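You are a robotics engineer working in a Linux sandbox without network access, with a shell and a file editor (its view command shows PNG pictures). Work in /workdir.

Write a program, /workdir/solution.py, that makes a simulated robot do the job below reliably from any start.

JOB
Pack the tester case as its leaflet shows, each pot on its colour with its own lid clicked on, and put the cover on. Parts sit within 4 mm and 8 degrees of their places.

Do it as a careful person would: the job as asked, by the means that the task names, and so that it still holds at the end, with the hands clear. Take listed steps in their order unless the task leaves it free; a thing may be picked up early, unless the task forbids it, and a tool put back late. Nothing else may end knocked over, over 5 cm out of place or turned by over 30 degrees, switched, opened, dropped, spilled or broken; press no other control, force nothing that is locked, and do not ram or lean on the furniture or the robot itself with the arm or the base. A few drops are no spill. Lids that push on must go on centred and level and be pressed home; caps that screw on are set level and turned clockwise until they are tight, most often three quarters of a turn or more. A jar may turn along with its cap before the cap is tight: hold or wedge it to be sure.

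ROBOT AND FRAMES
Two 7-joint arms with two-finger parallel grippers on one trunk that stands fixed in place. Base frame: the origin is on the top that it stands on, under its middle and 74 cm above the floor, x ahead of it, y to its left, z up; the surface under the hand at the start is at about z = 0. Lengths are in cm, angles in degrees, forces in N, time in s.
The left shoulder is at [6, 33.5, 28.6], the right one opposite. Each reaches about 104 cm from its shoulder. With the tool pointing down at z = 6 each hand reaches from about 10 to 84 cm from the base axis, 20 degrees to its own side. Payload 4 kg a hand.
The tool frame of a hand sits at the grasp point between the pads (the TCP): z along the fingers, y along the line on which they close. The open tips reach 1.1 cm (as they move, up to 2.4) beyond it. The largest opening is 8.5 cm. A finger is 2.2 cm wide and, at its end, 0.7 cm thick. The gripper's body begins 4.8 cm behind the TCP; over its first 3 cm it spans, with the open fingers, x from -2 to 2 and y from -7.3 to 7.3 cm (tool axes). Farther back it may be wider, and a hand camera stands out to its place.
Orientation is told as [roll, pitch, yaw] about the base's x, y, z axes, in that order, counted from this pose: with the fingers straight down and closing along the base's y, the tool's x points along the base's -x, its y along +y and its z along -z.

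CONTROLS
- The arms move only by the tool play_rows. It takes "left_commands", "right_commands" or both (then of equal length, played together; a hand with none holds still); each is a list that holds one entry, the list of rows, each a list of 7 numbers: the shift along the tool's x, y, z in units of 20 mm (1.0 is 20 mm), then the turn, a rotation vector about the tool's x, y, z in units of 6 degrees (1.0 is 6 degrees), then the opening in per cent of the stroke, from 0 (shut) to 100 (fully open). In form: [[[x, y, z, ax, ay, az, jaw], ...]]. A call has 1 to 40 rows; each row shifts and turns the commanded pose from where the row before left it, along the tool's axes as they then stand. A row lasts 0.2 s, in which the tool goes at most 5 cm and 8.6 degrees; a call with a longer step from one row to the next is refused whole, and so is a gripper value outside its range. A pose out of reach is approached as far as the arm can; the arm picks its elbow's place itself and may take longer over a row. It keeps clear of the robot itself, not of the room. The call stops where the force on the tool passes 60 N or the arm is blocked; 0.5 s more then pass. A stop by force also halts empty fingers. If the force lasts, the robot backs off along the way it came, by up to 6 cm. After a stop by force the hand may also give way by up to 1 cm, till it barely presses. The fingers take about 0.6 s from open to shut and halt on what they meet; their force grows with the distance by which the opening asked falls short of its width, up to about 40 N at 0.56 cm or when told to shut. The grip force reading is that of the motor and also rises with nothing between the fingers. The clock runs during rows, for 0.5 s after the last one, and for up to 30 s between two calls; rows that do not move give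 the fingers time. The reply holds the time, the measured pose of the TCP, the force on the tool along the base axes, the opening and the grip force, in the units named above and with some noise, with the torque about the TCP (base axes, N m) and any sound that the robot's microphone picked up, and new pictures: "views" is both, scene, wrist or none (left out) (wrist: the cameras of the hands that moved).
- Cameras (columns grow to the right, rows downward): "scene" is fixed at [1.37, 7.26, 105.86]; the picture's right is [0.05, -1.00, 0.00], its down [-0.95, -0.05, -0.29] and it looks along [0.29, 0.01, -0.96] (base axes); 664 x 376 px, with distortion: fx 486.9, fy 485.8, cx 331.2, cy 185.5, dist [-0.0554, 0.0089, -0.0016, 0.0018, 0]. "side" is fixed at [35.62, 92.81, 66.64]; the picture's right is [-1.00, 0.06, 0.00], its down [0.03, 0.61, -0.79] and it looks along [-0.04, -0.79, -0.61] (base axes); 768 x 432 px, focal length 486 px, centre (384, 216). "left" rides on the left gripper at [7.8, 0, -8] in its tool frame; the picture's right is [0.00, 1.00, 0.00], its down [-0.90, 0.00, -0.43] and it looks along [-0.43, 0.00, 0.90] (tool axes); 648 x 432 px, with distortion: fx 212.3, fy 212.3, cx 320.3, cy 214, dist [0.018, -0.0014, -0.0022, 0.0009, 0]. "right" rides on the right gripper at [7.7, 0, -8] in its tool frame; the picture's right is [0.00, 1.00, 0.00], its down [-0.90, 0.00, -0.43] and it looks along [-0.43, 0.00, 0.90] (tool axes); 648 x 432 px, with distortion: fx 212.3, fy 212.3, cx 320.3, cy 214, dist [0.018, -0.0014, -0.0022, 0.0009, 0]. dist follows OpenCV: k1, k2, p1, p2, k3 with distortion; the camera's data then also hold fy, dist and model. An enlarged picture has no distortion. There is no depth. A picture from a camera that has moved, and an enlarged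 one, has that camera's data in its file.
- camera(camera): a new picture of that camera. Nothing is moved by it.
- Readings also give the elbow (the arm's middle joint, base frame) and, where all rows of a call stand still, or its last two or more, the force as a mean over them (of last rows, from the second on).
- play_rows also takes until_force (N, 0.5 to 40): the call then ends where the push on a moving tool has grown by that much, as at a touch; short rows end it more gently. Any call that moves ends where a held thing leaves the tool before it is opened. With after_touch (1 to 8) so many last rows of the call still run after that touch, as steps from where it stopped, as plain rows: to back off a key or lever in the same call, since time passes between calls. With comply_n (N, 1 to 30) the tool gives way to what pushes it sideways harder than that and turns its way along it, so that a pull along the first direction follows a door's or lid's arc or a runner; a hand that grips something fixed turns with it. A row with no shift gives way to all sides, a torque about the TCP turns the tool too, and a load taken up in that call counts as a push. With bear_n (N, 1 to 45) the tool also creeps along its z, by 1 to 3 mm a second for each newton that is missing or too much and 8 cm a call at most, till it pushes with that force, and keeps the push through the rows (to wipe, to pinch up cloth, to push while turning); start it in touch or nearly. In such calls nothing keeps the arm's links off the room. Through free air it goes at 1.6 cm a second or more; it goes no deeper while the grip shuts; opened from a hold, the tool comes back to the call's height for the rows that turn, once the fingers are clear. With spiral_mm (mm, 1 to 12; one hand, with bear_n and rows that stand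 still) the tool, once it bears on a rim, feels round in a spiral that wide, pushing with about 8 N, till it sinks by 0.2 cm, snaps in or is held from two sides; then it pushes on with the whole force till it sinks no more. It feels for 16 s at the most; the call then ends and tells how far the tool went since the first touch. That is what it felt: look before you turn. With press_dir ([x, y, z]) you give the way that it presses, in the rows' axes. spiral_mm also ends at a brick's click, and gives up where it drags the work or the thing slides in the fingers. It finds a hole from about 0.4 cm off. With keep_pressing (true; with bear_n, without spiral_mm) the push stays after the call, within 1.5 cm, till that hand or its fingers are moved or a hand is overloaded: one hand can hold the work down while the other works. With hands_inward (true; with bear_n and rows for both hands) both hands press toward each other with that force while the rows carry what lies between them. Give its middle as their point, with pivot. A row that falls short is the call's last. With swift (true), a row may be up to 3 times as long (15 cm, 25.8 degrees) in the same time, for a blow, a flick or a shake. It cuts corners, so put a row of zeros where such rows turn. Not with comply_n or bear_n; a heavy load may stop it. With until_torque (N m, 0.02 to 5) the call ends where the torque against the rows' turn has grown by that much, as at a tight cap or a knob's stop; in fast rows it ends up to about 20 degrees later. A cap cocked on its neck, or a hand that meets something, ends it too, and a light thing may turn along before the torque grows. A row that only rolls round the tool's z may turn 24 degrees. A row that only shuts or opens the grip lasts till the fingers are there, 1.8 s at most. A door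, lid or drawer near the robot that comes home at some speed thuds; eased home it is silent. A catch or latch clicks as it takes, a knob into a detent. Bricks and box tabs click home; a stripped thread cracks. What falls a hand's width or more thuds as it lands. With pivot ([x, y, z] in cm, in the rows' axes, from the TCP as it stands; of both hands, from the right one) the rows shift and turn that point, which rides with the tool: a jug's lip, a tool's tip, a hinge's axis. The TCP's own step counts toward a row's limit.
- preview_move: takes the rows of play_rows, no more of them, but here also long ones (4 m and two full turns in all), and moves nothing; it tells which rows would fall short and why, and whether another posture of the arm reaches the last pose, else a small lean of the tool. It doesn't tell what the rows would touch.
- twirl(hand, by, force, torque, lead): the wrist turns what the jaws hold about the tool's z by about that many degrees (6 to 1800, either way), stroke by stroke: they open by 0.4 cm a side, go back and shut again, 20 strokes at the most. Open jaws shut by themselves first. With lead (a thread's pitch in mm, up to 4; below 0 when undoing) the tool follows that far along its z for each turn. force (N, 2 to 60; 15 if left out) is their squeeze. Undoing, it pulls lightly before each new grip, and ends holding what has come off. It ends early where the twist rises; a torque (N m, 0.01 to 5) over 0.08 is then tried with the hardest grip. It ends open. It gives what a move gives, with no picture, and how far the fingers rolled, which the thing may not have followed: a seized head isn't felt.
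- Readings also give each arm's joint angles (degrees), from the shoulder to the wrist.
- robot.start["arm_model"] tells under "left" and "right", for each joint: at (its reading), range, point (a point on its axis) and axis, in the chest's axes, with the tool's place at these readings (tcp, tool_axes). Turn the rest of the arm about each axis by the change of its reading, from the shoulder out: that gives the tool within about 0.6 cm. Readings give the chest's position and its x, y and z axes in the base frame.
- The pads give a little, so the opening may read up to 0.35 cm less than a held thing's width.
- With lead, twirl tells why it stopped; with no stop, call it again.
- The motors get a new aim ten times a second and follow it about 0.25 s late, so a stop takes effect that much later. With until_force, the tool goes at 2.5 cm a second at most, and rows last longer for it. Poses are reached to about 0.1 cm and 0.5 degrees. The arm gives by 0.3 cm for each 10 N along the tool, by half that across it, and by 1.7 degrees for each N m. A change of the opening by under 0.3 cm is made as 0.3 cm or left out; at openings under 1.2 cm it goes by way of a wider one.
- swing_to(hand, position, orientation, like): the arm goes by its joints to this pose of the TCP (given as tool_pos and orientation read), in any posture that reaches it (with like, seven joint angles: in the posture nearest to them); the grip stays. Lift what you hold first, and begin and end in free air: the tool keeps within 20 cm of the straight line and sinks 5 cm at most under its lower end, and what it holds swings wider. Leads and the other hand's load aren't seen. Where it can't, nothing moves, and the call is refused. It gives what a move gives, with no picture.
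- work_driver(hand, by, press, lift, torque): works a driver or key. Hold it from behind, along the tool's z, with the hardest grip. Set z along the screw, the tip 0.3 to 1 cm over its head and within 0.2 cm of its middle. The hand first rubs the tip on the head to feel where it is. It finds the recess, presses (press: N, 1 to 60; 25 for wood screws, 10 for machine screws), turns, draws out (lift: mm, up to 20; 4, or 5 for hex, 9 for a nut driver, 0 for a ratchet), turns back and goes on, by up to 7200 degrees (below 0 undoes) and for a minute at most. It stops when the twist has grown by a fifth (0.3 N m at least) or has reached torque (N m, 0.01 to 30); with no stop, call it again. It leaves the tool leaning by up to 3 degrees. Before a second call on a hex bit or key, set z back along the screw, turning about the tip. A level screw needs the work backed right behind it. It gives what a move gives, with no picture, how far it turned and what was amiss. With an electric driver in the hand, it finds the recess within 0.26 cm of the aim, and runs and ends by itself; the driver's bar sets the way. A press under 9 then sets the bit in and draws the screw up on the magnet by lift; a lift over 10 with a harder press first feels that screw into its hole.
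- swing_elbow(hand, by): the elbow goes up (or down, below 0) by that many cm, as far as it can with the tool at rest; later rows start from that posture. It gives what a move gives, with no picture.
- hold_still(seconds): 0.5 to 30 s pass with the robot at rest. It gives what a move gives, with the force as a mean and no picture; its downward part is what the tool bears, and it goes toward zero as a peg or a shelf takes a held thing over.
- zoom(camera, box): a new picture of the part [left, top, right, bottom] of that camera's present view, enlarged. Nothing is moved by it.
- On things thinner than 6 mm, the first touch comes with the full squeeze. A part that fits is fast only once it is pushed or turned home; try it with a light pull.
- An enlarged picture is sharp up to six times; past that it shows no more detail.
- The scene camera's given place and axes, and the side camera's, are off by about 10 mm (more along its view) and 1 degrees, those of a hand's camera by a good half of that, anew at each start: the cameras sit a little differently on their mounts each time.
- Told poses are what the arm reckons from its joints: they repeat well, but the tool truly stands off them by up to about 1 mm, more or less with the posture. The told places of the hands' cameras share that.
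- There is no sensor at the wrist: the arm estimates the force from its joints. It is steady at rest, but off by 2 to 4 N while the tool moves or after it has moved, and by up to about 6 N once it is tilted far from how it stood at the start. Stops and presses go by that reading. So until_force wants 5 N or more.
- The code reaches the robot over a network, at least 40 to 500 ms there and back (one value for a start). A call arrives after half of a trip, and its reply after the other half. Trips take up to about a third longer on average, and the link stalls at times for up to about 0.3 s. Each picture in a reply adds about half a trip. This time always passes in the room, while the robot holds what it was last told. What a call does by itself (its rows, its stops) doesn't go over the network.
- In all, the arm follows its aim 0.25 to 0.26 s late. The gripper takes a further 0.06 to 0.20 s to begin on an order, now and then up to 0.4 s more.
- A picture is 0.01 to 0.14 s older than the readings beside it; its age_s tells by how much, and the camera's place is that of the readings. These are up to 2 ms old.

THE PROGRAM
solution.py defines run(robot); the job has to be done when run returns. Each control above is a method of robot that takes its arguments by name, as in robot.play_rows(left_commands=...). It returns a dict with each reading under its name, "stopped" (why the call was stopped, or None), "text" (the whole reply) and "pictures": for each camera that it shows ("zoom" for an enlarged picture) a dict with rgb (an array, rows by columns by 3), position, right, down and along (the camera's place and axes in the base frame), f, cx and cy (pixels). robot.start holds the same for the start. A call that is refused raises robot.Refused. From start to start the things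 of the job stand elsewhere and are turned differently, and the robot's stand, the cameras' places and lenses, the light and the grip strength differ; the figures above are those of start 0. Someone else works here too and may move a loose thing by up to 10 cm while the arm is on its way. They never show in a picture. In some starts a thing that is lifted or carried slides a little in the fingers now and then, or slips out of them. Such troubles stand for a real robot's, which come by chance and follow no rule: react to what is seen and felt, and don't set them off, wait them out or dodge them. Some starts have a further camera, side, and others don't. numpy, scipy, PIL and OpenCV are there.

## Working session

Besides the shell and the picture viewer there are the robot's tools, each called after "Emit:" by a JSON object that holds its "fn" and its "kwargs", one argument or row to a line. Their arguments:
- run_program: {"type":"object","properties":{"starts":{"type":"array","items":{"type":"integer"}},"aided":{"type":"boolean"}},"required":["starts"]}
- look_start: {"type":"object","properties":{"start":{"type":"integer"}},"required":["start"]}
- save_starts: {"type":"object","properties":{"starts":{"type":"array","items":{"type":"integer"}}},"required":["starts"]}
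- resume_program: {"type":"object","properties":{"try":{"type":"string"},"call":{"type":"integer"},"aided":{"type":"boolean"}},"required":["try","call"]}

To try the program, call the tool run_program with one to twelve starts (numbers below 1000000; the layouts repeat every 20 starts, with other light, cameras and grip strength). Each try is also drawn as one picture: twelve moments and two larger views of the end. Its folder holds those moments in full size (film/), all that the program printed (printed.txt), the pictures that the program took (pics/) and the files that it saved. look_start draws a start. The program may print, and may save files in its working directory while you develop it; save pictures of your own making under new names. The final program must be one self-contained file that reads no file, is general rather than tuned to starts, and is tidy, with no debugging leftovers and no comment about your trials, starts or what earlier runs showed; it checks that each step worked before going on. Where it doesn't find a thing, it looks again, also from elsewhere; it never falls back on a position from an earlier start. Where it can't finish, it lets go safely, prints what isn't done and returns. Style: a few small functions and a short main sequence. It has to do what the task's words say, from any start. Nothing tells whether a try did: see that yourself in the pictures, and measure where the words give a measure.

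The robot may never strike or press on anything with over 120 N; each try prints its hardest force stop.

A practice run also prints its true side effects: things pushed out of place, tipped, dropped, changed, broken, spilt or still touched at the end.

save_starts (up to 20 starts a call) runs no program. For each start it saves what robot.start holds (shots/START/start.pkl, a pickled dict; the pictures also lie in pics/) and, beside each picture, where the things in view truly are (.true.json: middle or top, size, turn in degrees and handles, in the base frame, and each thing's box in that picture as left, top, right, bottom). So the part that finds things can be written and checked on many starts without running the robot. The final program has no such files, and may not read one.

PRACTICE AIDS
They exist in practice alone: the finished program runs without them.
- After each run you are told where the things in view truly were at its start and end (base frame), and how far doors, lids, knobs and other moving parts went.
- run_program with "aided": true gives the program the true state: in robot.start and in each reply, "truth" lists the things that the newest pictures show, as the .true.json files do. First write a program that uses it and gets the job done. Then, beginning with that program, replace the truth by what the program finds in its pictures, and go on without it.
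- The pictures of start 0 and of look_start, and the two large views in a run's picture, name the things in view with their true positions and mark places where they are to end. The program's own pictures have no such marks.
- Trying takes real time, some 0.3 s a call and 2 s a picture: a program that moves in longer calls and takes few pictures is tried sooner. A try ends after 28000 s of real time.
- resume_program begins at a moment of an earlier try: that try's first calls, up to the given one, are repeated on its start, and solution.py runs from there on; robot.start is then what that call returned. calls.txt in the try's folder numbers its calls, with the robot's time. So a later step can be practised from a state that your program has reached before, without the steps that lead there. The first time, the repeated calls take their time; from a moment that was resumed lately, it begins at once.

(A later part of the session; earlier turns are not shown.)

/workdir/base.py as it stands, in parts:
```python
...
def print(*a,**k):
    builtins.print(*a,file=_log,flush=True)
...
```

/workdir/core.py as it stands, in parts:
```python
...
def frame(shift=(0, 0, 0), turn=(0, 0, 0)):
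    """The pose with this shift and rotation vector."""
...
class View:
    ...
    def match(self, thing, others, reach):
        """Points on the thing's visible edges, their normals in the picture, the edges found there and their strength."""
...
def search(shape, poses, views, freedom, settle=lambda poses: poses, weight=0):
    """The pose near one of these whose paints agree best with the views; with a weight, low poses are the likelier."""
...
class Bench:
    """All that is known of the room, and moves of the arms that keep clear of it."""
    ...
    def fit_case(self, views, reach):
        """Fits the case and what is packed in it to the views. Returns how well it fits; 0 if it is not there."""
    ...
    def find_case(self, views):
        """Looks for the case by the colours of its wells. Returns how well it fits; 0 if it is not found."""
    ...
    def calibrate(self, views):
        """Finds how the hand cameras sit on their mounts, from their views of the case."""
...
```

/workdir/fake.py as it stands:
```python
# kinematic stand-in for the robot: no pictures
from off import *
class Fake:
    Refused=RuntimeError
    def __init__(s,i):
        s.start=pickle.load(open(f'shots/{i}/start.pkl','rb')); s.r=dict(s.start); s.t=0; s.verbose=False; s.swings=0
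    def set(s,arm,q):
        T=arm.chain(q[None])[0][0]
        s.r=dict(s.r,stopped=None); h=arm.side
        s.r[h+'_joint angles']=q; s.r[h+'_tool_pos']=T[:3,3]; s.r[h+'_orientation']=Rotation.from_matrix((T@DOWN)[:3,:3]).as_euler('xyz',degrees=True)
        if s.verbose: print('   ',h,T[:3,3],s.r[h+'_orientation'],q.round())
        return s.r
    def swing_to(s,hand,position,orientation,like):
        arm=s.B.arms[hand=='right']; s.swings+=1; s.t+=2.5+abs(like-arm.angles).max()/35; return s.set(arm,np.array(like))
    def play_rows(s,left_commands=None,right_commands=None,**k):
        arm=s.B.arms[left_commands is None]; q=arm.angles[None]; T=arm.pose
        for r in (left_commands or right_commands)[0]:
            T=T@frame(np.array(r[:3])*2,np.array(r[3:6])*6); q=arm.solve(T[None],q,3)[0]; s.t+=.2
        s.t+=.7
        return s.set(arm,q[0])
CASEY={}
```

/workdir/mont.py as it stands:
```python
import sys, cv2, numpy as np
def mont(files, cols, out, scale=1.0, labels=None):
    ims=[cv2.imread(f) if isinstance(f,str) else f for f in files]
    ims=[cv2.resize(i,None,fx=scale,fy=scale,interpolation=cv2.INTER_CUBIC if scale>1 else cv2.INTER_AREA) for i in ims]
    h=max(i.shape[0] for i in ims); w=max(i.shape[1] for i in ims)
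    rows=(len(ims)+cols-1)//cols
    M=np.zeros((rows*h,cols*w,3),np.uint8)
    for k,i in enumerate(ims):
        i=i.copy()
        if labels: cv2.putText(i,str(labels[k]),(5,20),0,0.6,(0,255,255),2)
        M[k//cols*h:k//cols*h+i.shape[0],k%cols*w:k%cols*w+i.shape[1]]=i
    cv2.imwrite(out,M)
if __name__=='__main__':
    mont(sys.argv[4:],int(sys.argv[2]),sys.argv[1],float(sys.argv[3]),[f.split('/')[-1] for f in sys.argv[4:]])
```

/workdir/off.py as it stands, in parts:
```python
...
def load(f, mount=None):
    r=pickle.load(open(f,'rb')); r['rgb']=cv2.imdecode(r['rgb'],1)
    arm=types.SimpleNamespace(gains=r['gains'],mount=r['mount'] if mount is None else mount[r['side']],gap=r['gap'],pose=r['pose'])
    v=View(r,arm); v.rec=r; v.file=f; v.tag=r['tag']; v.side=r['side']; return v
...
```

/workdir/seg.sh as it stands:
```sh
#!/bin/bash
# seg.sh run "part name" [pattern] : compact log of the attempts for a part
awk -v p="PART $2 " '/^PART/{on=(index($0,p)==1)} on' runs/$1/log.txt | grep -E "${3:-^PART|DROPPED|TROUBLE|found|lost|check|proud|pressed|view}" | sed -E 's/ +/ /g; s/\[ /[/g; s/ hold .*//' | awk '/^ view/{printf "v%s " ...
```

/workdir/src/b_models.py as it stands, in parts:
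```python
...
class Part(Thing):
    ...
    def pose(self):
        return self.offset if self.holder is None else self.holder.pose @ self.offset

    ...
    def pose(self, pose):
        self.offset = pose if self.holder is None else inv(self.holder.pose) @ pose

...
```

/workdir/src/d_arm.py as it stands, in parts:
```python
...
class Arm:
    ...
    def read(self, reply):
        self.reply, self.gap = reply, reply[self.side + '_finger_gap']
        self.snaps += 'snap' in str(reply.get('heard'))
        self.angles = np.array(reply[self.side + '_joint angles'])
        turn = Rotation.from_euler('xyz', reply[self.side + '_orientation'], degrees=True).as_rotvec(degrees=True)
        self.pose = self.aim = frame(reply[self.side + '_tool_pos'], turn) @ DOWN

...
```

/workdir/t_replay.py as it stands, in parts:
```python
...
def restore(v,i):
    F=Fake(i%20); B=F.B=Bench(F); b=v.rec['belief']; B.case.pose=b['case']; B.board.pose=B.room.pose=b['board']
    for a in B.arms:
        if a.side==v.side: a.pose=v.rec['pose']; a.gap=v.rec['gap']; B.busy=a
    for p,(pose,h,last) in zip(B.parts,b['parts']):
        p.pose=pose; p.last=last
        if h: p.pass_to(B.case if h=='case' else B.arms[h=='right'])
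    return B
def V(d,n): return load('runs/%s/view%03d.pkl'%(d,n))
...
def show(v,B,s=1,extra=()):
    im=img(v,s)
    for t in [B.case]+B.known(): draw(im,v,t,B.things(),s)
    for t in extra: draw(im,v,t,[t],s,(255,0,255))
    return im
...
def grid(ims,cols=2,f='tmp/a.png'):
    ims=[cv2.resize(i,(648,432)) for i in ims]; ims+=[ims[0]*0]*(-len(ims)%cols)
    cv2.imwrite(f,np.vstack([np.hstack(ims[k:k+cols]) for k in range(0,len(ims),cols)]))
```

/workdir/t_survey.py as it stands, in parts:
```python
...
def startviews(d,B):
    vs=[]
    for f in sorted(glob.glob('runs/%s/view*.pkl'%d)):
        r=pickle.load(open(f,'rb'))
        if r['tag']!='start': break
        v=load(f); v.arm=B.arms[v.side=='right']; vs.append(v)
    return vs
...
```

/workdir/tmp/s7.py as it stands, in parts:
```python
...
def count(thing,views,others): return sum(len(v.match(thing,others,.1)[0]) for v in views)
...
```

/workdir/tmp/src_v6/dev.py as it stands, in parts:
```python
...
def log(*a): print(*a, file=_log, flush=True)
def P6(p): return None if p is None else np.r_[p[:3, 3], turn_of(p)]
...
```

```bash
cd /workdir && export OMP_NUM_THREADS=1 OPENBLAS_NUM_THREADS=1; awk '/^PART swatch book 0/{on=1} on' runs/020_start49/log.txt | head -32 | cut -c1-190; n=$(awk '/^PART swatch book 0/{on=1} on && /view/{print $2; exit}' runs/020_start49/log.txt); cat > tmp/q.py <<E
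import sys; sys.path.insert(0,'.')
from t_replay import *
vs=[V('020_start49',n) for n in range($n,$n+6)]
grid([img(v,1) for v in vs[:1]+vs[2:5]])
E
python tmp/q.py
```

```text
PART swatch book 0 [ 50.32  51.39   1.68   0.28  -0.85 101.58]
  [335] 791.8 swing l n=0  [50.25, 51.4, 13.36] [0.2, 0.6, -78.6] F [-1.8, -0.1, 0.9] gap 3.53  
  [336] 793.0 play_ l n=2  [50.34, 51.21, 13.19] [0.7, 0.7, -78.3] F [-0.2, -0.5, -0.4] gap 6.05  
  view 99 swatch book f=341
   found swatch book 1.78 [50.31 51.31  1.68] tilt 1.0 moved 0.08 
   look 0.2s missing []
  [338] 795.1 play_ l n=2  [50.32, 51.33, 13.09] [-0.1, -0.6, -78.3] F [-0.3, -0.2, -0.4] gap 4.44  
  [339] 799.4 play_ l n=7 {'until_force': 8} [50.34, 51.33, 4.07] [-0.2, -0.6, -78.8] F [-0.6, -0.1, 1.5] gap 4.44  
  [340] 801.2 play_ l n=1  [50.36, 51.32, 4.11] [-0.1, -0.6, -78.8] F [0.0, -0.1, 1.4] gap 3.01  
  [341] 802.8 play_ l n=4  [50.33, 51.29, 14.56] [0.0, -0.6, -78.8] F [-0.2, -0.2, 1.2] gap 0.0 stopped in row 4 (left hand): the held thing left the tool; the commanded pose is now the meas
TROUBLE the left hand did not get through: stopped in row 4 (left hand): the held thing left the tool; the commanded pose is now the measured one
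  [342] 804.1 play_ l n=1  [50.34, 51.29, 14.55] [-0.1, -0.6, -78.8] F [-0.5, 0.1, 1.6] gap 0.59  
PART swatch book 1 None
  [343] 810.1 swing l n=0  [48.32, 51.2, 19.45] [0.0, 0.0, -179.8] F [0.4, -0.4, 0.7] gap 0.59  
  [344] 811.3 play_ l n=2  [48.33, 51.17, 19.41] [0.0, -0.1, 179.7] F [0.0, 0.4, 1.1] gap 8.47  
  view 100 swatch book f=212
  view 101 swatch book f=416
   look 1.1s missing ['swatch book']
  [347] 817.9 swing l n=0  [49.56, 53.11, 19.42] [0.0, -0.1, 110.1] F [-0.9, -0.5, 0.8] gap 8.47  
  [348] 819.0 play_ l n=2  [49.46, 53.07, 19.4] [0.0, -0.1, 110.1] F [-0.8, -0.2, -0.5] gap 8.47  
  view 102 swatch book f=212
  view 103 swatch book f=263
   look 1.2s missing ['swatch book']
  [351] 824.4 swing l n=0  [39.25, 65.24, 30.03] [0.2, -0.2, -179.9] F [0.0, 0.0, 0.0] gap 8.47  
  [352] 825.6 play_ l n=2  [39.27, 65.24, 29.97] [-0.3, 0.2, 180.0] F [0.6, 0.2, -0.1] gap 8.47  
  [353] 828.1 swing r n=0  [39.66, -11.76, 28.24] [0.0, 0.0, 180.0] F [1.5, 0.5, 0.4] gap 0.0  
  [354] 829.9 play_ r n=2  [39.69, -11.79, 28.25] [-0.1, 0.0, 180.0] F [1.6, 0.3, 0.4] gap 8.47  
  view 104 swatch book f=212
  view 105 swatch book f=426
   look 1.4s missing ['swatch book']
  [357] 834.3 swing r n=0  [21.41, -17.0, 26.89] [0.2, -20.0, -180.0] F [0.4, 1.3, 0.6] gap 8.47  
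  [358] 835.5 play_ r n=2  [21.4, -17.03, 26.93] [-0.3, -20.2, -179.8] F [0.0, 1.0, 0.7] gap 8.47  
```

View /workdir/tmp/a.png

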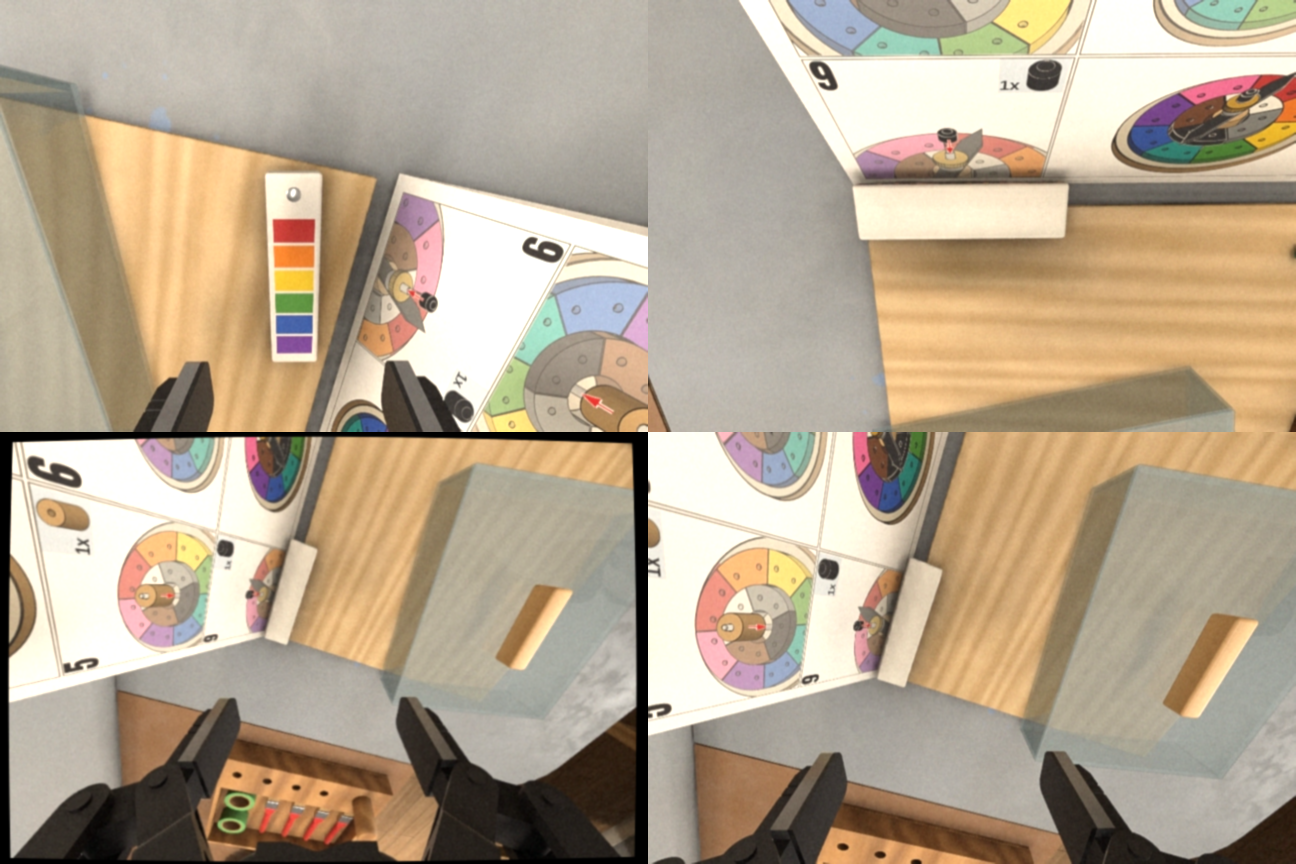

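```bash
cd /workdir && export OMP_NUM_THREADS=1 OPENBLAS_NUM_THREADS=1; for d in runs/01[3-9]* runs/020*; do awk -v d=$(basename $d) '/^PART/{p=$2" "$3} /TROUBLE.*(left the tool|slipped out)/{s=1; printf "%s %s: ", d, p} s&&/found/&&index($0,substr(p,1,5)){sub(/TRUE.*/,""); print; s=0} s&&/TROUBLE it is not/{print "NOT SEEN"; s=0}' $d/log.txt; done | sed -E 's/ +/ /g' | cut -c1-130; ./seg.sh 020_start54 "red lid" | head -30; ./seg.sh 020_start44 "purple pot" | head -20
```

```text
013_start22 swatch book: found swatch book 1.8 [43.08 40.24 1.55] tilt 6.0 moved 6.91 
017_start23 orange lid: found orange lid 1.28 [38.11 13.29 4.91] tilt 5.0 moved 2.50 
017_start35 green lid: found green lid 1.85 [ 33.36 -37.07 1.55] tilt 0.0 moved 11.83 
018_start36 green lid: found green lid 1.92 [35.74 10.81 4.21] tilt 3.0 moved 5.49 
019_start34 roller 0: found roller 1.38 [ 45.29 -13.95 3.47] tilt 0.0 moved 6.80 
019_start40 red lid: found red lid 1.86 [ 36.3 -23.67 1.53] tilt 0.0 moved 8.04 
019_start40 green lid: found green lid 1.81 [43.01 29.71 1.5 ] tilt 180.0 moved 15.24 
020_start43 swatch book: found swatch book 1.64 [48.09 40.28 1.6 ] tilt 0.0 moved 6.92 
020_start44 blue lid: found blue lid 1.86 [39.01 2.02 2.14] tilt 11.0 moved 9.53 
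020_start44 purple lid: found purple lid 1.84 [44.99 -7.97 1.8 ] tilt 9.0 moved 6.97 
020_start48 green pot: found green pot 1.5 [ 9.99 -2.81 2.1 ] tilt 0.0 moved 11.44 
020_start48 blue pot: found blue pot 1.51 [35.05 5.6 5.41] tilt 0.0 moved 4.41 
020_start49 swatch book: NOT SEEN
020_start50 blue pot: found blue pot 1.46 [ 36.59 -10.61 2.66] tilt 91.0 moved 8.49 
020_start50 swatch book: found swatch book 1.73 [48.56 35.3 1.63] tilt 0.0 moved 6.92 
020_start54 red lid: found red lid 0.97 [37.98 13.05 5.22] tilt 92.0 moved 51.88 
PART red lid 0 [45.91 -38.15 1.47 16.49 1.17 -14.41]
v57  found red lid 1.88 [45.88 -38.2 1.38] tilt 18.0 moved 0.11 
TROUBLE the fingers did not close on it
PART red lid 1 None
v58 v59  found red lid 1.89 [45.85 -38.4 1.27] tilt 13.0 moved 0.23 
v60  found red lid 1.88 [45.92 -38.35 1.37] tilt 17.0 moved 0.14 
TROUBLE stopped (right hand): the held thing left the tool; the commanded pose is now the measured one
PART red lid 2 None
v61 v62 v63 v64 v65 v66 v67 v68  found red lid 0.97 [37.98 13.05 5.22] tilt 92.0 moved 51.88 
v69  found brush 1.25 [36.98 21.65 1.51] tilt 180.0 moved 0.35 
v70 v71 v72 v73  proud -0.18
PART red lid 3 [37.98 13.05 5.22 51.97 80.08 -45.95]
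v74  found brush 1.31 [37.46 23.26 1.52] tilt 180.0 moved 0.35 
v75 v76 v77 v78  proud -0.04
PART red lid 4 [37.98 13.05 5.22 51.97 80.08 -45.95]
v79  found brush 1.3 [37.23 23.42 1.51] tilt 0.0 moved 0.12 
v80 v81 v82 v83  proud -0.27
PART red lid 5 [37.98 13.05 5.22 51.97 80.08 -45.95]
v84  found brush 1.31 [37.36 23.3 1.51] tilt 0.0 moved 0.30 
v85 v86 v87 v88  proud -0.23
PART red lid 6 [37.98 13.05 5.22 51.97 80.08 -45.95]
v89  found brush 1.36 [37.35 23.34 1.51] tilt 0.0 moved 0.30 
v90 v91 v92 v93  proud -0.1
PART red lid 7 [37.98 13.05 5.22 51.97 80.08 -45.95]
v94  found brush 1.32 [37.28 23.36 1.51] tilt 0.0 moved 0.14 
v95 v96 v97 v98  proud -0.13
PART red lid 8 [37.98 13.05 5.22 51.97 80.08 -45.95]
v99  found brush 1.29 [37.36 23.31 1.52] tilt 0.0 moved 0.21 
v100 v101 v102 v103  proud -0.21
PART red lid 9 [37.98 13.05 5.22 51.97 80.08 -45.95]
PART purple pot 0 [16.9 -13.85 1.8 128.64 -3.95 -124.56]
TROUBLE the left hand has no free way
PART purple pot 1 [16.9 -13.85 1.8 128.64 -3.95 -124.56]
TROUBLE the left hand has no free way
PART purple pot 2 [16.9 -13.85 1.8 128.64 -3.95 -124.56]
TROUBLE the left hand has no free way
PART purple pot 3 [16.9 -13.85 1.8 128.64 -3.95 -124.56]
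TROUBLE the left hand has no free way
PART purple pot 4 [16.9 -13.85 1.8 128.64 -3.95 -124.56]
TROUBLE the left hand has no free way
PART purple pot 5 [16.9 -13.85 1.8 128.64 -3.95 -124.56]
TROUBLE the left hand has no free way
PART purple pot 6 [16.9 -13.85 1.8 128.64 -3.95 -124.56]
TROUBLE the left hand has no free way
PART purple pot 7 [16.9 -13.85 1.8 128.64 -3.95 -124.56]
TROUBLE the left hand has no free way
PART purple pot 8 [16.9 -13.85 1.8 128.64 -3.95 -124.56]
v54  found purple pot 1.56 [16.93 -13.86 1.79] tilt 89.0 moved 0.03 
 REFUSED swing_to {'hand': 'left', 'position': [32.309352711917, 11.36074987824285, 15.19296438177291], 'orientation': [0.6546921617080648, 
v55 v56 v57 v58  proud 0.02
```

```bash
cd /workdir && awk '/^PART purple pot 0/{on=1} /^PART red lid/{on=0} on' runs/020_start44/log.txt | cut -c1-250 | sed -E 's/ +/ /g' | uniq | head -40; grep -B8 "^PART purple pot 0" runs/020_start44/log.txt | cut -c1-160
```

```text
PART purple pot 0 [ 16.9 -13.85 1.8 128.64 -3.95 -124.56]
 [158] 337.8 swing r n=0 [45.23, -28.59, 30.02] [0.0, 0.0, -179.9] F [-0.3, 1.4, -2.0] gap 4.11 
 [159] 338.8 play_ r n=2 [45.23, -28.56, 29.99] [0.0, 0.0, -179.9] F [-0.4, 1.3, -1.8] gap 4.11 
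TROUBLE the left hand has no free way
 [160] 369.8 play_ l n=1 [38.94, 65.45, 29.97] [0.0, 0.1, -179.9] F [-0.2, 0.3, 0.7] gap 1.08 
PART purple pot 1 [ 16.9 -13.85 1.8 128.64 -3.95 -124.56]
TROUBLE the left hand has no free way
 [161] 400.7 play_ l n=1 [38.94, 65.45, 29.97] [0.0, 0.1, -179.9] F [-0.2, 0.3, 0.7] gap 1.61 
PART purple pot 2 [ 16.9 -13.85 1.8 128.64 -3.95 -124.56]
TROUBLE the left hand has no free way
 [162] 431.7 play_ l n=1 [38.94, 65.46, 29.97] [0.0, 0.1, -179.9] F [-0.2, 0.4, 0.8] gap 2.09 
PART purple pot 3 [ 16.9 -13.85 1.8 128.64 -3.95 -124.56]
TROUBLE the left hand has no free way
 [163] 462.7 play_ l n=1 [38.94, 65.45, 29.97] [0.0, 0.1, -179.9] F [-0.1, 0.5, 0.7] gap 2.6 
PART purple pot 4 [ 16.9 -13.85 1.8 128.64 -3.95 -124.56]
TROUBLE the left hand has no free way
 [164] 493.7 play_ l n=1 [38.94, 65.46, 29.96] [0.0, 0.1, -179.9] F [0.0, 0.4, 0.8] gap 3.08 
PART purple pot 5 [ 16.9 -13.85 1.8 128.64 -3.95 -124.56]
TROUBLE the left hand has no free way
 [165] 524.7 play_ l n=1 [38.94, 65.46, 29.96] [0.0, 0.1, -179.9] F [0.0, 0.2, 0.8] gap 3.61 
PART purple pot 6 [ 16.9 -13.85 1.8 128.64 -3.95 -124.56]
TROUBLE the left hand has no free way
 [166] 555.7 play_ l n=1 [38.94, 65.46, 29.96] [0.0, 0.1, -179.9] F [-0.1, 0.2, 0.8] gap 4.07 
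PART purple pot 7 [ 16.9 -13.85 1.8 128.64 -3.95 -124.56]
TROUBLE the left hand has no free way
 [167] 586.6 play_ l n=1 [38.94, 65.46, 29.96] [0.0, 0.1, -179.9] F [-0.1, 0.2, 0.9] gap 4.6 
PART purple pot 8 [ 16.9 -13.85 1.8 128.64 -3.95 -124.56]
 [168] 591.3 swing l n=0 [47.58, 10.91, 20.5] [-8.5, -22.9, 77.4] F [0.8, 1.7, -0.8] gap 4.6 
 [169] 594.2 swing l n=0 [13.27, -13.59, 13.67] [-3.0, -31.9, 0.2] F [1.1, 0.9, -1.2] gap 4.6 
 [170] 595.2 play_ l n=2 [13.43, -13.61, 11.97] [-2.9, -31.9, 0.3] F [0.1, 1.3, -1.1] gap 6.6 
 view 54 purple pot f=560
 found purple pot 1.56 [ 16.93 -13.86 1.79] tilt 89.0 moved 0.03 
 look 4.7s missing []
 [172] 601.0 play_ l n=2 [13.63, -13.17, 12.14] [-9.2, -28.8, 4.2] F [0.5, -0.2, 0.7] gap 4.99 
 [173] 605.3 play_ l n=8 {'until_force': 8} [15.05, -13.6, 3.47] [-9.1, -28.8, 4.2] F [0.7, -0.9, 0.7] gap 4.99 
 [174] 606.7 play_ l n=1 [15.07, -13.57, 3.46] [-9.1, -28.8, 4.2] F [0.6, -0.5, 0.8] gap 3.61 
 [175] 608.2 play_ l n=4 [15.11, -13.58, 14.84] [-9.1, -28.8, 4.2] F [0.3, -0.1, 0.7] gap 3.61 
 REFUSED swing_to {'hand': 'left', 'position': [32.309352711917, 11.36074987824285, 15.19296438177291], 'orientation': [0.6546921617080648, 59.96406589801776, -119.65421684691721], 'like': [87.40520198847642, 47.43703815224539, 20.59219249206016, 1
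 [176] 613.9 swing l n=0 [27.22, -1.32, 12.64] [-42.7, -1.2, 120.0] F [0.1, 2.8, -0.5] gap 3.56 
 [177] 619.4 swing l n=0 [32.29, 11.33, 15.19] [0.6, 60.1, -119.6] F [-0.9, 3.0, -2.7] gap 3.56 
  view 52 blue pot f=793
   sight  [ 0.06  0.04 -0.02] [ 0.  0. -0.] [ 0.91 66.82  0.66] 
  [154] 328.0 play_ r n=15 {'until_force': 6} [33.18, 18.17, 6.24] [0.1, 1.1, 135.2] F [1.0, -0.8, 2.0] gap 3.56 stopped in row 15 (right hand): the force on th
   proud 0.1 hold [ -0.01   0.01   2.23 109.14 142.26   1.02] [ 0.91 66.82  0.66] case [31.76 15.39  0.01  0.    0.    0.13] [ 0.77 60.03  1.  ]
  [155] 329.2 play_ r n=1  [33.18, 18.16, 6.23] [0.1, 1.1, 135.2] F [1.1, -0.5, 1.3] gap 4.11  
  [156] 330.6 play_ r n=4  [33.11, 18.21, 15.23] [0.1, 1.1, 135.2] F [-0.5, 0.3, -0.8] gap 4.11  
  view 53 blue pot f=339
   check blue pot 1.42 0.88 [   1.52    2.73    4.03    0.18   -1.52 -149.41] [1.4 2.8 3.9] [ 0.76 51.55  1.  ]
PART purple pot 0 [  16.9   -13.85    1.8   128.64   -3.95 -124.56]
```

```bash
cd /workdir && grep -c REFUSED runs/020*/log.txt | tr '\n' ' '; grep -B12 "TROUBLE the case is not" runs/020_start43/log.txt | sed -E 's/ +/ /g' | cut -c1-170
```

```text
runs/020_start43/log.txt:0 runs/020_start44/log.txt:1 runs/020_start45/log.txt:1 runs/020_start47/log.txt:0 runs/020_start48/log.txt:0 runs/020_start49/log.txt:0 runs/020_start50/log.txt:0 runs/020_start51/log.txt:0 runs/020_start52/log.txt:0 runs/020_start53/log.txt:0 runs/020_start54/log.txt:1 runs/020_start55/log.txt:0  view 105 swatch book f=425
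 found swatch book 1.81 [48.06 40.05 1.61] tilt 0.0 moved 0.23 
 look 0.4s missing []
 [360] 808.9 play_ l n=2 [48.07, 40.08, 12.97] [-0.3, 0.0, 87.1] F [0.3, 1.0, 1.5] gap 4.4 
 [361] 813.2 play_ l n=6 {'until_force': 8} [48.09, 40.07, 4.01] [-0.1, 0.0, 87.1] F [0.3, 2.0, 2.1] gap 4.4 
 [362] 814.5 play_ l n=1 [48.1, 40.07, 4.0] [-0.1, 0.0, 87.1] F [0.8, 1.8, 2.1] gap 2.99 
 [363] 815.8 play_ l n=3 [48.15, 40.11, 10.92] [-0.1, 0.0, 87.1] F [0.8, 0.2, -0.3] gap 2.99 
 [364] 820.4 swing l n=0 [27.93, 10.77, 10.9] [0.0, 0.0, 89.6] F [0.6, 2.0, -0.4] gap 2.99 
 [365] 821.5 play_ l n=2 [27.94, 10.76, 10.88] [0.0, 0.0, 89.6] F [0.9, 2.3, -0.2] gap 2.99 
 view 106 swatch book f=212
 view 107 swatch book f=402
 sight [ 0.08 -0.19 -0.03] [-1. -0. -0.] [ 0.98 249.72 0.89] 
TROUBLE the case is not to be seen
--
 view 120 brush f=425
 found brush 1.2 [46.08 18.71 1.51] tilt 180.0 moved 0.29 
 look 2.3s missing []
 [406] 907.7 play_ l n=2 [46.05, 18.31, 12.87] [0.4, -11.9, 80.1] F [1.4, 1.9, 1.5] gap 2.6 
 [407] 912.1 play_ l n=6 {'until_force': 8} [46.07, 18.96, 4.01] [0.1, -12.1, 80.2] F [1.2, 0.7, 1.4] gap 2.6 
 [408] 913.1 play_ l n=1 [46.1, 18.97, 4.05] [0.0, -12.2, 80.2] F [1.1, 1.0, 1.4] gap 1.21 
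 [409] 914.7 play_ l n=4 [46.08, 18.91, 14.55] [0.0, -12.2, 80.2] F [1.3, 1.3, 0.9] gap 1.21 
 [410] 918.0 swing l n=0 [23.66, 16.41, 14.43] [-0.1, -12.2, 90.3] F [2.8, 1.8, 0.1] gap 1.21 
 [411] 919.0 play_ l n=2 [23.63, 16.37, 10.98] [-0.1, -12.1, 90.3] F [2.0, 1.0, 1.5] gap 1.21 
 view 121 brush f=212
 view 122 brush f=545
 sight [-0.15 -0.08 0.12] [-0. 0. -0.] [ 0.83 62.25 0.74] 
TROUBLE the case is not to be seen
```

```bash
cd /workdir && export OMP_NUM_THREADS=1 OPENBLAS_NUM_THREADS=1; cat > tmp/q.py <<'E'
import sys; sys.path.insert(0,'.')
from t_replay import *
import core
ims=[]
for a,b in ((106,107),(121,122)):
    vs=[V('020_start43',n) for n in (a,b)]; B=restore(vs[0],43)
    print(P6(B.case.pose))
    ims+=[show(v,B) for v in vs]
    for k in range(3):
        old=B.case.pose; print(B.fit_case(vs,.5),np.round(B.case_fit,2),P6(B.case.pose)); B.case.pose=old
grid(ims)
E
python tmp/q.py
```

```text
[31.53 10.73  0.04  0.    0.   -0.54]
0.6687672467419394 [ 0.67 38.36  1.  ] [31.83 10.21 -0.09  0.    0.    0.06]
0 [ 0.26 32.97  1.  ] [31.53 10.73  0.04  0.    0.   -0.54]
0 [ 0.26 32.97  1.  ] [31.53 10.73  0.04  0.    0.   -0.54]
[31.45 10.67  0.17  0.    0.    0.3 ]
0.7451821993531198 [ 0.75 25.06  1.  ] [31.86 10.24 -0.14  0.    0.    0.34]
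0 [ 0.29 23.39  0.71] [31.45 10.67  0.17  0.    0.    0.3 ]
0.43868192941375383 [ 0.44 28.18  0.97] [31.96 10.31 -0.44  0.    0.    1.44]
```

View /workdir/tmp/a.png

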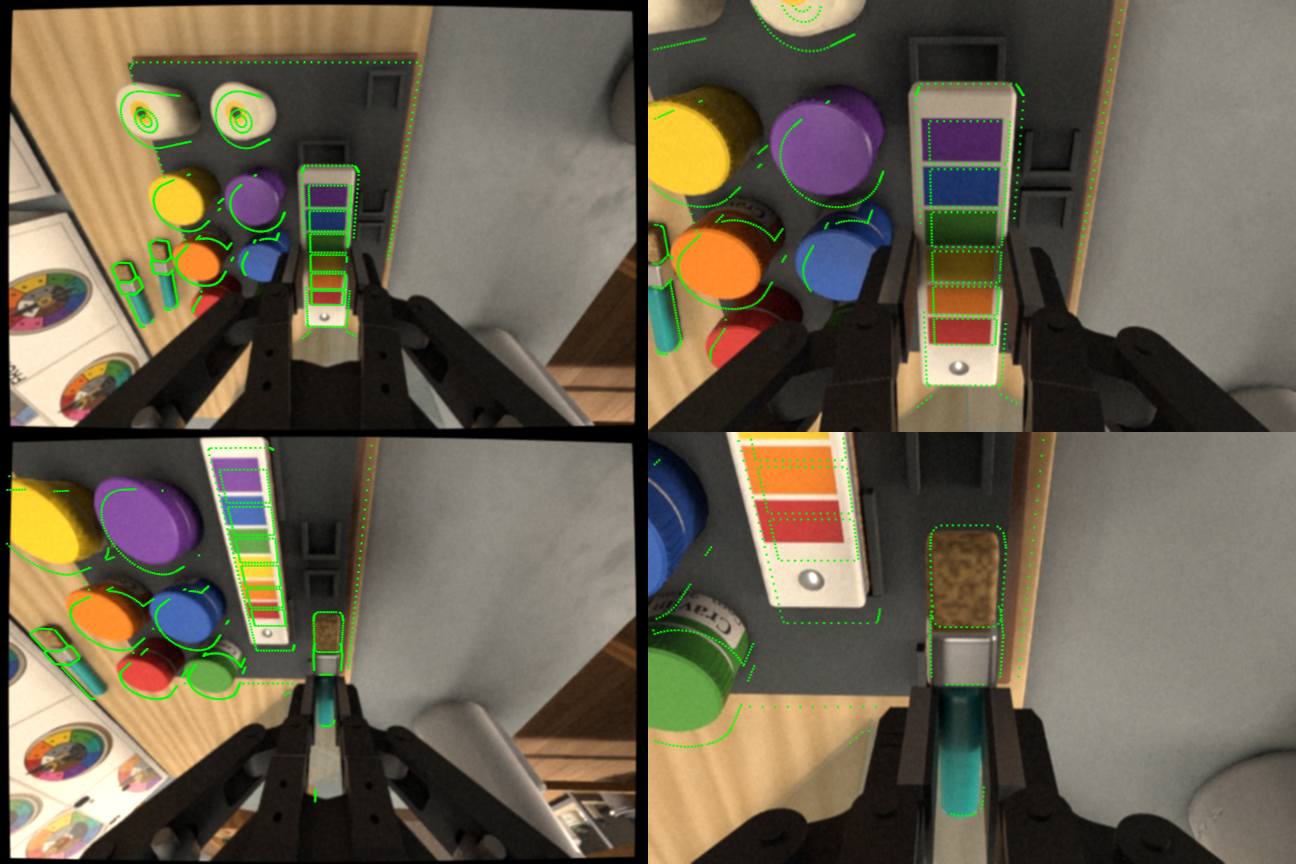

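```bash
cd /workdir && export OMP_NUM_THREADS=1 OPENBLAS_NUM_THREADS=1; cat > t_casefit.py <<'E'
import re,glob,sys,numpy as np
np.set_printoptions(precision=2,suppress=True,linewidth=200)
for d in sorted(glob.glob('runs/%s*'%sys.argv[1])):
    R=[];side=None
    for l in open(d+'/log.txt'):
        m=re.match(r'\s+\[\d+\] \S+ \S+ (l|r) .*?\] \[(.*?)\] F',l)
        if m: side=m[1]; yaw=float(m[2].split(',')[2])
        if l.startswith('PART'): name=l[5:20].split('[')[0]
        m=re.search(r'proud (\S+) hold .* case \[(.*?)\] \[(.*?)\]',l)
        if m: R.append((side,yaw,np.array(m[2].split(),float),np.array(m[3].split(),float),name,float(m[1])))
    if not R: continue
    P=np.array([r[2] for r in R]); med=np.median(P,0)
    print(d[5:],'spirals',open(d+'/log.txt').read().count('spiral from'),'dev',np.percentile(np.linalg.norm((P-med)[:,:2],axis=1),[50,90,100]),'z',np.ptp(P[:,2]).round(2),'yaw',np.ptp(P[:,5]).round(2),'support',np.percentile([r[3][0] for r in R],[0,50]))
    if len(sys.argv)>2:
        for r in R: print('   ',r[4],r[0],r[1],r[2][[0,1,2,5]],r[3],r[5])
E
python t_casefit.py 020; python t_casefit.py 020_start43 v
```

```text
020_start43 spirals 1 dev [0.18 0.49 0.54] z 0.38 yaw 1.12 support [0.18 0.78]
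020_start44 spirals 1 dev [0.09 0.15 0.16] z 0.14 yaw 0.24 support [0.7  0.78]
020_start45 spirals 1 dev [0.09 0.16 0.17] z 0.18 yaw 0.51 support [0.68 0.78]
020_start47 spirals 1 dev [0.09 0.17 0.18] z 0.1 yaw 0.51 support [0.69 0.81]
020_start48 spirals 2 dev [0.11 0.14 0.16] z 0.13 yaw 0.6 support [0.7  0.81]
020_start49 spirals 1 dev [0.09 0.19 0.22] z 0.09 yaw 0.36 support [0.76 0.81]
020_start50 spirals 0 dev [0.13 0.19 0.33] z 0.13 yaw 0.62 support [0.75 0.81]
020_start51 spirals 2 dev [0.13 0.23 0.33] z 0.15 yaw 1.63 support [0.69 0.8 ]
020_start52 spirals 1 dev [0.1  0.18 0.18] z 0.1 yaw 0.48 support [0.67 0.82]
020_start54 spirals 0 dev [0.   0.07 0.07] z 0.05 yaw 0.11 support [0.66 0.66]
020_start55 spirals 0 dev [0.1  0.17 0.2 ] z 0.1 yaw 0.49 support [0.69 0.84]
020_start43 spirals 1 dev [0.18 0.49 0.54] z 0.38 yaw 1.12 support [0.18 0.78]
    red pot 0  l 45.4 [31.45 10.12 -0.03 -0.43] [ 0.7  95.41  0.98] 0.12
    orange pot 0  l 59.4 [31.52 10.16  0.09 -0.54] [ 0.66 87.89  0.99] 0.02
    yellow pot 0  r -60.0 [31.6  10.23  0.05  0.16] [ 0.81 79.56  0.95] 0.12
    green pot 0  r 30.3 [31.6  10.25  0.06 -0.25] [ 0.85 56.57  1.  ] -0.04
    blue pot 0  r 135.2 [31.62 10.18  0.11  0.16] [ 0.84 58.3   1.  ] -0.01
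    purple pot 1 No l -134.6 [31.54 10.68 -0.02  0.29] [ 0.68 45.02  1.  ] 0.04
    red lid 0  r 89.9 [31.62 10.21  0.09  0.16] [ 0.8 27.4  1. ] 0.17
    orange lid 0  r 89.9 [31.67 10.25  0.08 -0.05] [ 0.8  27.22  1.  ] 0.26
    yellow lid 0  r -44.4 [31.71 10.21  0.1   0.53] [ 0.8  35.23  1.  ] 0.1
    green lid 0  r 135.0 [31.72 10.24  0.13  0.58] [ 0.8  31.47  1.  ] 0.18
    blue lid 0  r 135.4 [31.74 10.31  0.07  0.27] [ 0.81 40.91  1.  ] 0.22
    purple lid 0  r -44.6 [31.7  10.3   0.08  0.21] [ 0.83 33.68  1.  ] 0.17
    roller 0  l -76.1 [31.36 10.69  0.02 -0.1 ] [ 0.81 30.34  1.  ] 0.13
    roller 0  l -89.3 [31.39 10.78  0.09 -0.45] [ 0.74 30.99  1.  ] 0.04
    swatch book 1 N l 89.8 [31.53 10.73  0.04 -0.54] [ 0.19 18.82  0.79] 0.06
    swatch book 2 N l -89.5 [31.43 10.72  0.13  0.21] [ 0.63 33.68  1.  ] -0.08
    brush 0  l 90.9 [31.45 10.67  0.17  0.3 ] [ 0.18 22.42  0.79] -0.15
    brush 1 None
 l -89.9 [31.32 10.69  0.31  0.17] [ 0.73 11.15  1.  ] -0.08
    brush 0  l -90.3 [31.42 10.75  0.15 -0.08] [ 0.75 26.35  1.  ] 0.06
    cover 0  l 90.0 [31.77 10.2  -0.07 -0.03] [ 0.57 35.63  1.  ] -0.0
```

```bash
cd /workdir && export OMP_NUM_THREADS=1 OPENBLAS_NUM_THREADS=1; cat > t_cal.py <<'E'
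from t_survey import *
def cal(d,verbose=True):
    i=int(d.split('start')[1]); F=Fake(i%20); B=F.B=Bench(F); vs=startviews(d,B)[2:]
    assert B.find_case(vs[:1]); B.board.pose=B.room.pose=frame(B.case.pose[:3,3]*(1,1,0)+(5.5,0,0))
    pairs=[(a,b) for a,b in zip(vs,vs[1:]) if a.f<213<b.f and norm(a.rec['pose']-b.rec['pose'])<.1]
    views=[v for p in pairs for v in p]; close=[v for v in vs[1:] if v not in views]
    return B,views[::2]+close
if __name__=='__main__':
  for d in sys.argv[1:]:
    B,vs=cal(d); n=len(startviews(d,B)); print('run mounts',*[P6([r for r in (pickle.load(open(f,'rb')) for f in sorted(glob.glob('runs/%s/view*.pkl'%d))[n:n+60]) if r['side']==s][0]['mount']) for s in ('left','right')])
    for k in range(2):
        B.calibrate(vs); print(P6(B.case.pose),*[P6(a.mount) for a in B.arms]); c=B.case.pose
        for v in vs:
            B.case.pose=c; s=B.find_case([v]); print('   ',v.side,'%.0f'%v.f,'%.2f'%s,P6(inv(c)@B.case.pose))
E
python t_cal.py 020_start43
```

```text
run mounts [-0.48 -0.45 -1.87  0.02 -0.27 -0.01] [ 0.36  0.1   0.12  0.08 -0.21 -0.28]
[31.64 10.27  0.    0.    0.   -0.03] [-0.16 -0.44 -1.79  0.09 -0.77 -0.27] [ 0.36  0.1   0.12  0.07 -0.21 -0.29]
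    right 212 0.84 [-0.06  0.18 -0.19  0.15 -0.1  -0.07]
    right 212 0.00 [ 0. -0.  0.  0.  0.  0.]
    left 212 0.84 [ 0.05  0.06 -0.15 -0.1  -0.   -0.05]
    left 212 0.82 [-0.07  0.07 -0.07 -0.32 -0.14 -0.05]
    left 212 0.82 [-0.13 -0.11 -0.01 -0.17  0.22  0.  ]
    right 296 0.90 [ 0.02 -0.01 -0.02 -0.09  0.02  0.04]
    right 218 0.91 [ 0.02 -0.01 -0.   -0.1  -0.01  0.02]
    right 391 0.91 [-0.   -0.02  0.01 -0.11 -0.07  0.  ]
    right 218 0.93 [ 0.01 -0.02  0.01  0.11 -0.01 -0.01]
    left 297 0.89 [-0.27  0.09 -0.1   0.46  0.09 -0.02]
    left 239 0.85 [-0.09 -0.04 -0.12  0.18  0.4  -0.04]
    left 374 0.88 [ 0.02  0.06 -0.08 -0.36  0.19 -0.06]
    left 218 0.90 [ 0.03  0.31 -0.15 -0.35 -0.12 -0.08]
[31.59 10.34  0.    0.    0.    0.  ] [-0.07 -0.16 -1.77  0.35 -0.93 -0.44] [ 0.35  0.08  0.1   0.05 -0.21 -0.39]
    right 212 0.85 [-0.04  0.13 -0.16  0.17 -0.1  -0.03]
    right 212 0.00 [ 0.  0.  0.  0.  0. -0.]
    left 212 0.83 [ 0.01  0.05 -0.06 -0.09  0.03 -0.17]
    left 212 0.82 [-0.1   0.03 -0.04 -0.15 -0.36 -0.  ]
    left 212 0.82 [-0.19 -0.23 -0.17 -0.22  0.35 -0.15]
    right 296 0.90 [ 0.1  -0.07 -0.   -0.02  0.02  0.09]
    right 218 0.91 [ 0.07 -0.05  0.01 -0.05  0.03  0.07]
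    right 391 0.91 [ 0.02 -0.08  0.02 -0.12 -0.03  0.05]
    right 218 0.94 [ 0.02 -0.1   0.02  0.05 -0.02  0.04]
    left 297 0.89 [-0.12  0.06 -0.04  0.19  0.15  0.05]
    left 239 0.85 [-0.08  0.03 -0.04 -0.02  0.14  0.  ]
    left 374 0.88 [-0.04  0.03 -0.01 -0.18 -0.11 -0.01]
    left 218 0.90 [-0.01  0.12 -0.08 -0.02 -0.09 -0.04]
```

```bash
cd /workdir && export OMP_NUM_THREADS=1 OPENBLAS_NUM_THREADS=1; cat > tmp/q.py <<'E'
import sys; sys.path.insert(0,'.')
from t_cal import *
for d in sys.argv[1:]:
    B,vs=cal(d); print(d)
    for k in range(5):
        t=time.time(); B.calibrate(vs); c=B.case.pose; R=[]
        for v in vs:
            if v.f>213: B.case.pose=c; B.fit_case([v],.4); R.append(norm((B.case.pose-c)[:3,3]))
        B.case.pose=c
        print('  ',P6(c)[[0,1,5]],*[P6(a.mount) for a in B.arms],'%.2f %.2f'%(np.mean(R),max(R)),'%.0fs'%(time.time()-t))
E
(python tmp/q.py 020_start43 020_start50 020_start44 > tmp/s1.txt & python tmp/q.py 020_start51 020_start49 020_start55 >tmp/s2.txt; wait); cat tmp/s1.txt tmp/s2.txt
```

```text
020_start43
   [31.64 10.27 -0.03] [-0.16 -0.44 -1.79  0.09 -0.77 -0.27] [ 0.36  0.1   0.12  0.07 -0.21 -0.29] 0.13 0.34 2s
   [31.59 10.34 -0.01] [-0.07 -0.16 -1.77  0.36 -0.93 -0.43] [ 0.34  0.08  0.1   0.05 -0.21 -0.38] 0.11 0.14 2s
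   [31.59 10.34 -0.03] [-0.07 -0.11 -1.76  0.45 -0.93 -0.44] [ 0.34  0.07  0.1   0.03 -0.21 -0.36] 0.10 0.14 2s
   [31.59 10.34 -0.03] [-0.08 -0.06 -1.76  0.54 -0.91 -0.46] [ 0.34  0.07  0.1   0.04 -0.21 -0.36] 0.10 0.14 2s
   [31.59 10.34 -0.02] [-0.07 -0.06 -1.76  0.53 -0.93 -0.44] [ 0.34  0.07  0.1   0.04 -0.21 -0.37] 0.10 0.14 2s
020_start50
   [31.83  5.4   0.09] [-0.17  0.94  0.43 -0.66  0.35  0.44] [ 0.66 -0.42 -0.4   0.05 -0.09  0.16] 0.08 0.14 2s
   [31.83  5.41  0.08] [-0.17  0.93  0.43 -0.67  0.35  0.44] [ 0.65 -0.42 -0.41  0.05 -0.08  0.16] 0.08 0.14 2s
   [31.83  5.41  0.08] [-0.17  0.93  0.43 -0.69  0.34  0.44] [ 0.65 -0.42 -0.41  0.06 -0.08  0.16] 0.08 0.13 2s
   [31.83  5.41  0.08] [-0.17  0.93  0.43 -0.67  0.35  0.44] [ 0.65 -0.42 -0.41  0.06 -0.08  0.16] 0.08 0.14 2s
   [31.83  5.41  0.08] [-0.17  0.93  0.43 -0.68  0.35  0.45] [ 0.65 -0.42 -0.41  0.06 -0.08  0.16] 0.08 0.14 2s
020_start44
   [31.69 15.41  0.09] [-0.28 -0.   -0.68  0.47 -0.39 -0.15] [ 0.09 -0.01 -0.67 -0.59  0.39 -0.07] 0.06 0.10 2s
   [31.7  15.42  0.1 ] [-0.26  0.11 -0.67  0.68 -0.44 -0.15] [ 0.1  -0.   -0.67 -0.57  0.37 -0.06] 0.07 0.10 2s
   [31.7  15.42  0.08] [-0.27  0.16 -0.67  0.78 -0.43 -0.13] [ 0.09 -0.01 -0.67 -0.58  0.38 -0.05] 0.07 0.10 2s
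   [31.7  15.42  0.13] [-0.26  0.   -0.68  0.47 -0.42 -0.18] [ 0.1   0.01 -0.67 -0.56  0.38 -0.09] 0.06 0.09 2s
   [31.7  15.41  0.13] [-0.26 -0.   -0.68  0.47 -0.42 -0.19] [ 0.1   0.01 -0.67 -0.55  0.37 -0.09] 0.06 0.10 2s
020_start51
   [26.67 10.28  0.02] [-0.18  0.48 -0.67 -0.03  0.14  0.13] [-0.41  0.48 -0.55 -0.19 -0.08  0.14] 0.08 0.12 2s
   [26.67 10.28 -0.01] [-0.2   0.5  -0.68  0.01  0.17  0.14] [-0.37  0.45 -0.56 -0.25 -0.13  0.17] 0.08 0.13 2s
   [26.67 10.28 -0.  ] [-0.19  0.5  -0.68  0.01  0.16  0.14] [-0.37  0.45 -0.56 -0.24 -0.13  0.17] 0.08 0.13 2s
   [26.67 10.28 -0.01] [-0.19  0.5  -0.68  0.01  0.16  0.14] [-0.37  0.45 -0.56 -0.25 -0.13  0.17] 0.08 0.13 2s
   [26.67 10.28 -0.01] [-0.19  0.49 -0.68  0.    0.16  0.14] [-0.37  0.45 -0.56 -0.24 -0.13  0.17] 0.08 0.13 2s
020_start49
   [31.79 15.24  0.  ] [ 0.15 -0.37  0.18 -0.09  0.21  0.22] [ 0.11  0.15 -0.58 -0.66 -0.85 -0.12] 0.06 0.07 2s
   [31.79 15.24 -0.01] [ 0.14 -0.38  0.18 -0.1   0.22  0.23] [ 0.11  0.15 -0.58 -0.65 -0.86 -0.11] 0.06 0.07 2s
   [31.79 15.24  0.  ] [ 0.14 -0.38  0.18 -0.1   0.22  0.21] [ 0.11  0.15 -0.58 -0.65 -0.86 -0.12] 0.06 0.07 2s
   [31.79 15.24 -0.01] [ 0.14 -0.38  0.18 -0.1   0.22  0.23] [ 0.11  0.15 -0.59 -0.65 -0.87 -0.11] 0.06 0.07 2s
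   [31.79 15.24 -0.  ] [ 0.14 -0.38  0.18 -0.1   0.22  0.22] [ 0.11  0.15 -0.58 -0.65 -0.86 -0.12] 0.06 0.07 2s
020_start55
   [31.64 -4.65  0.11] [-0.27 -0.15  0.26 -0.34 -0.09  0.14] [-0.22  0.03  0.22  0.26 -0.25  0.23] 0.09 0.12 2s
   [31.64 -4.65  0.11] [-0.27 -0.16  0.25 -0.36 -0.09  0.14] [-0.22  0.03  0.22  0.27 -0.25  0.21] 0.08 0.12 2s
   [31.64 -4.65  0.12] [-0.27 -0.16  0.25 -0.35 -0.09  0.14] [-0.23  0.03  0.22  0.26 -0.24  0.21] 0.09 0.12 2s
   [31.64 -4.65  0.12] [-0.27 -0.16  0.25 -0.36 -0.09  0.14] [-0.22  0.03  0.22  0.26 -0.25  0.21] 0.09 0.12 2s
   [31.64 -4.65  0.11] [-0.27 -0.16  0.25 -0.36 -0.09  0.14] [-0.22  0.03  0.22  0.26 -0.25  0.22] 0.09 0.13 2s
```

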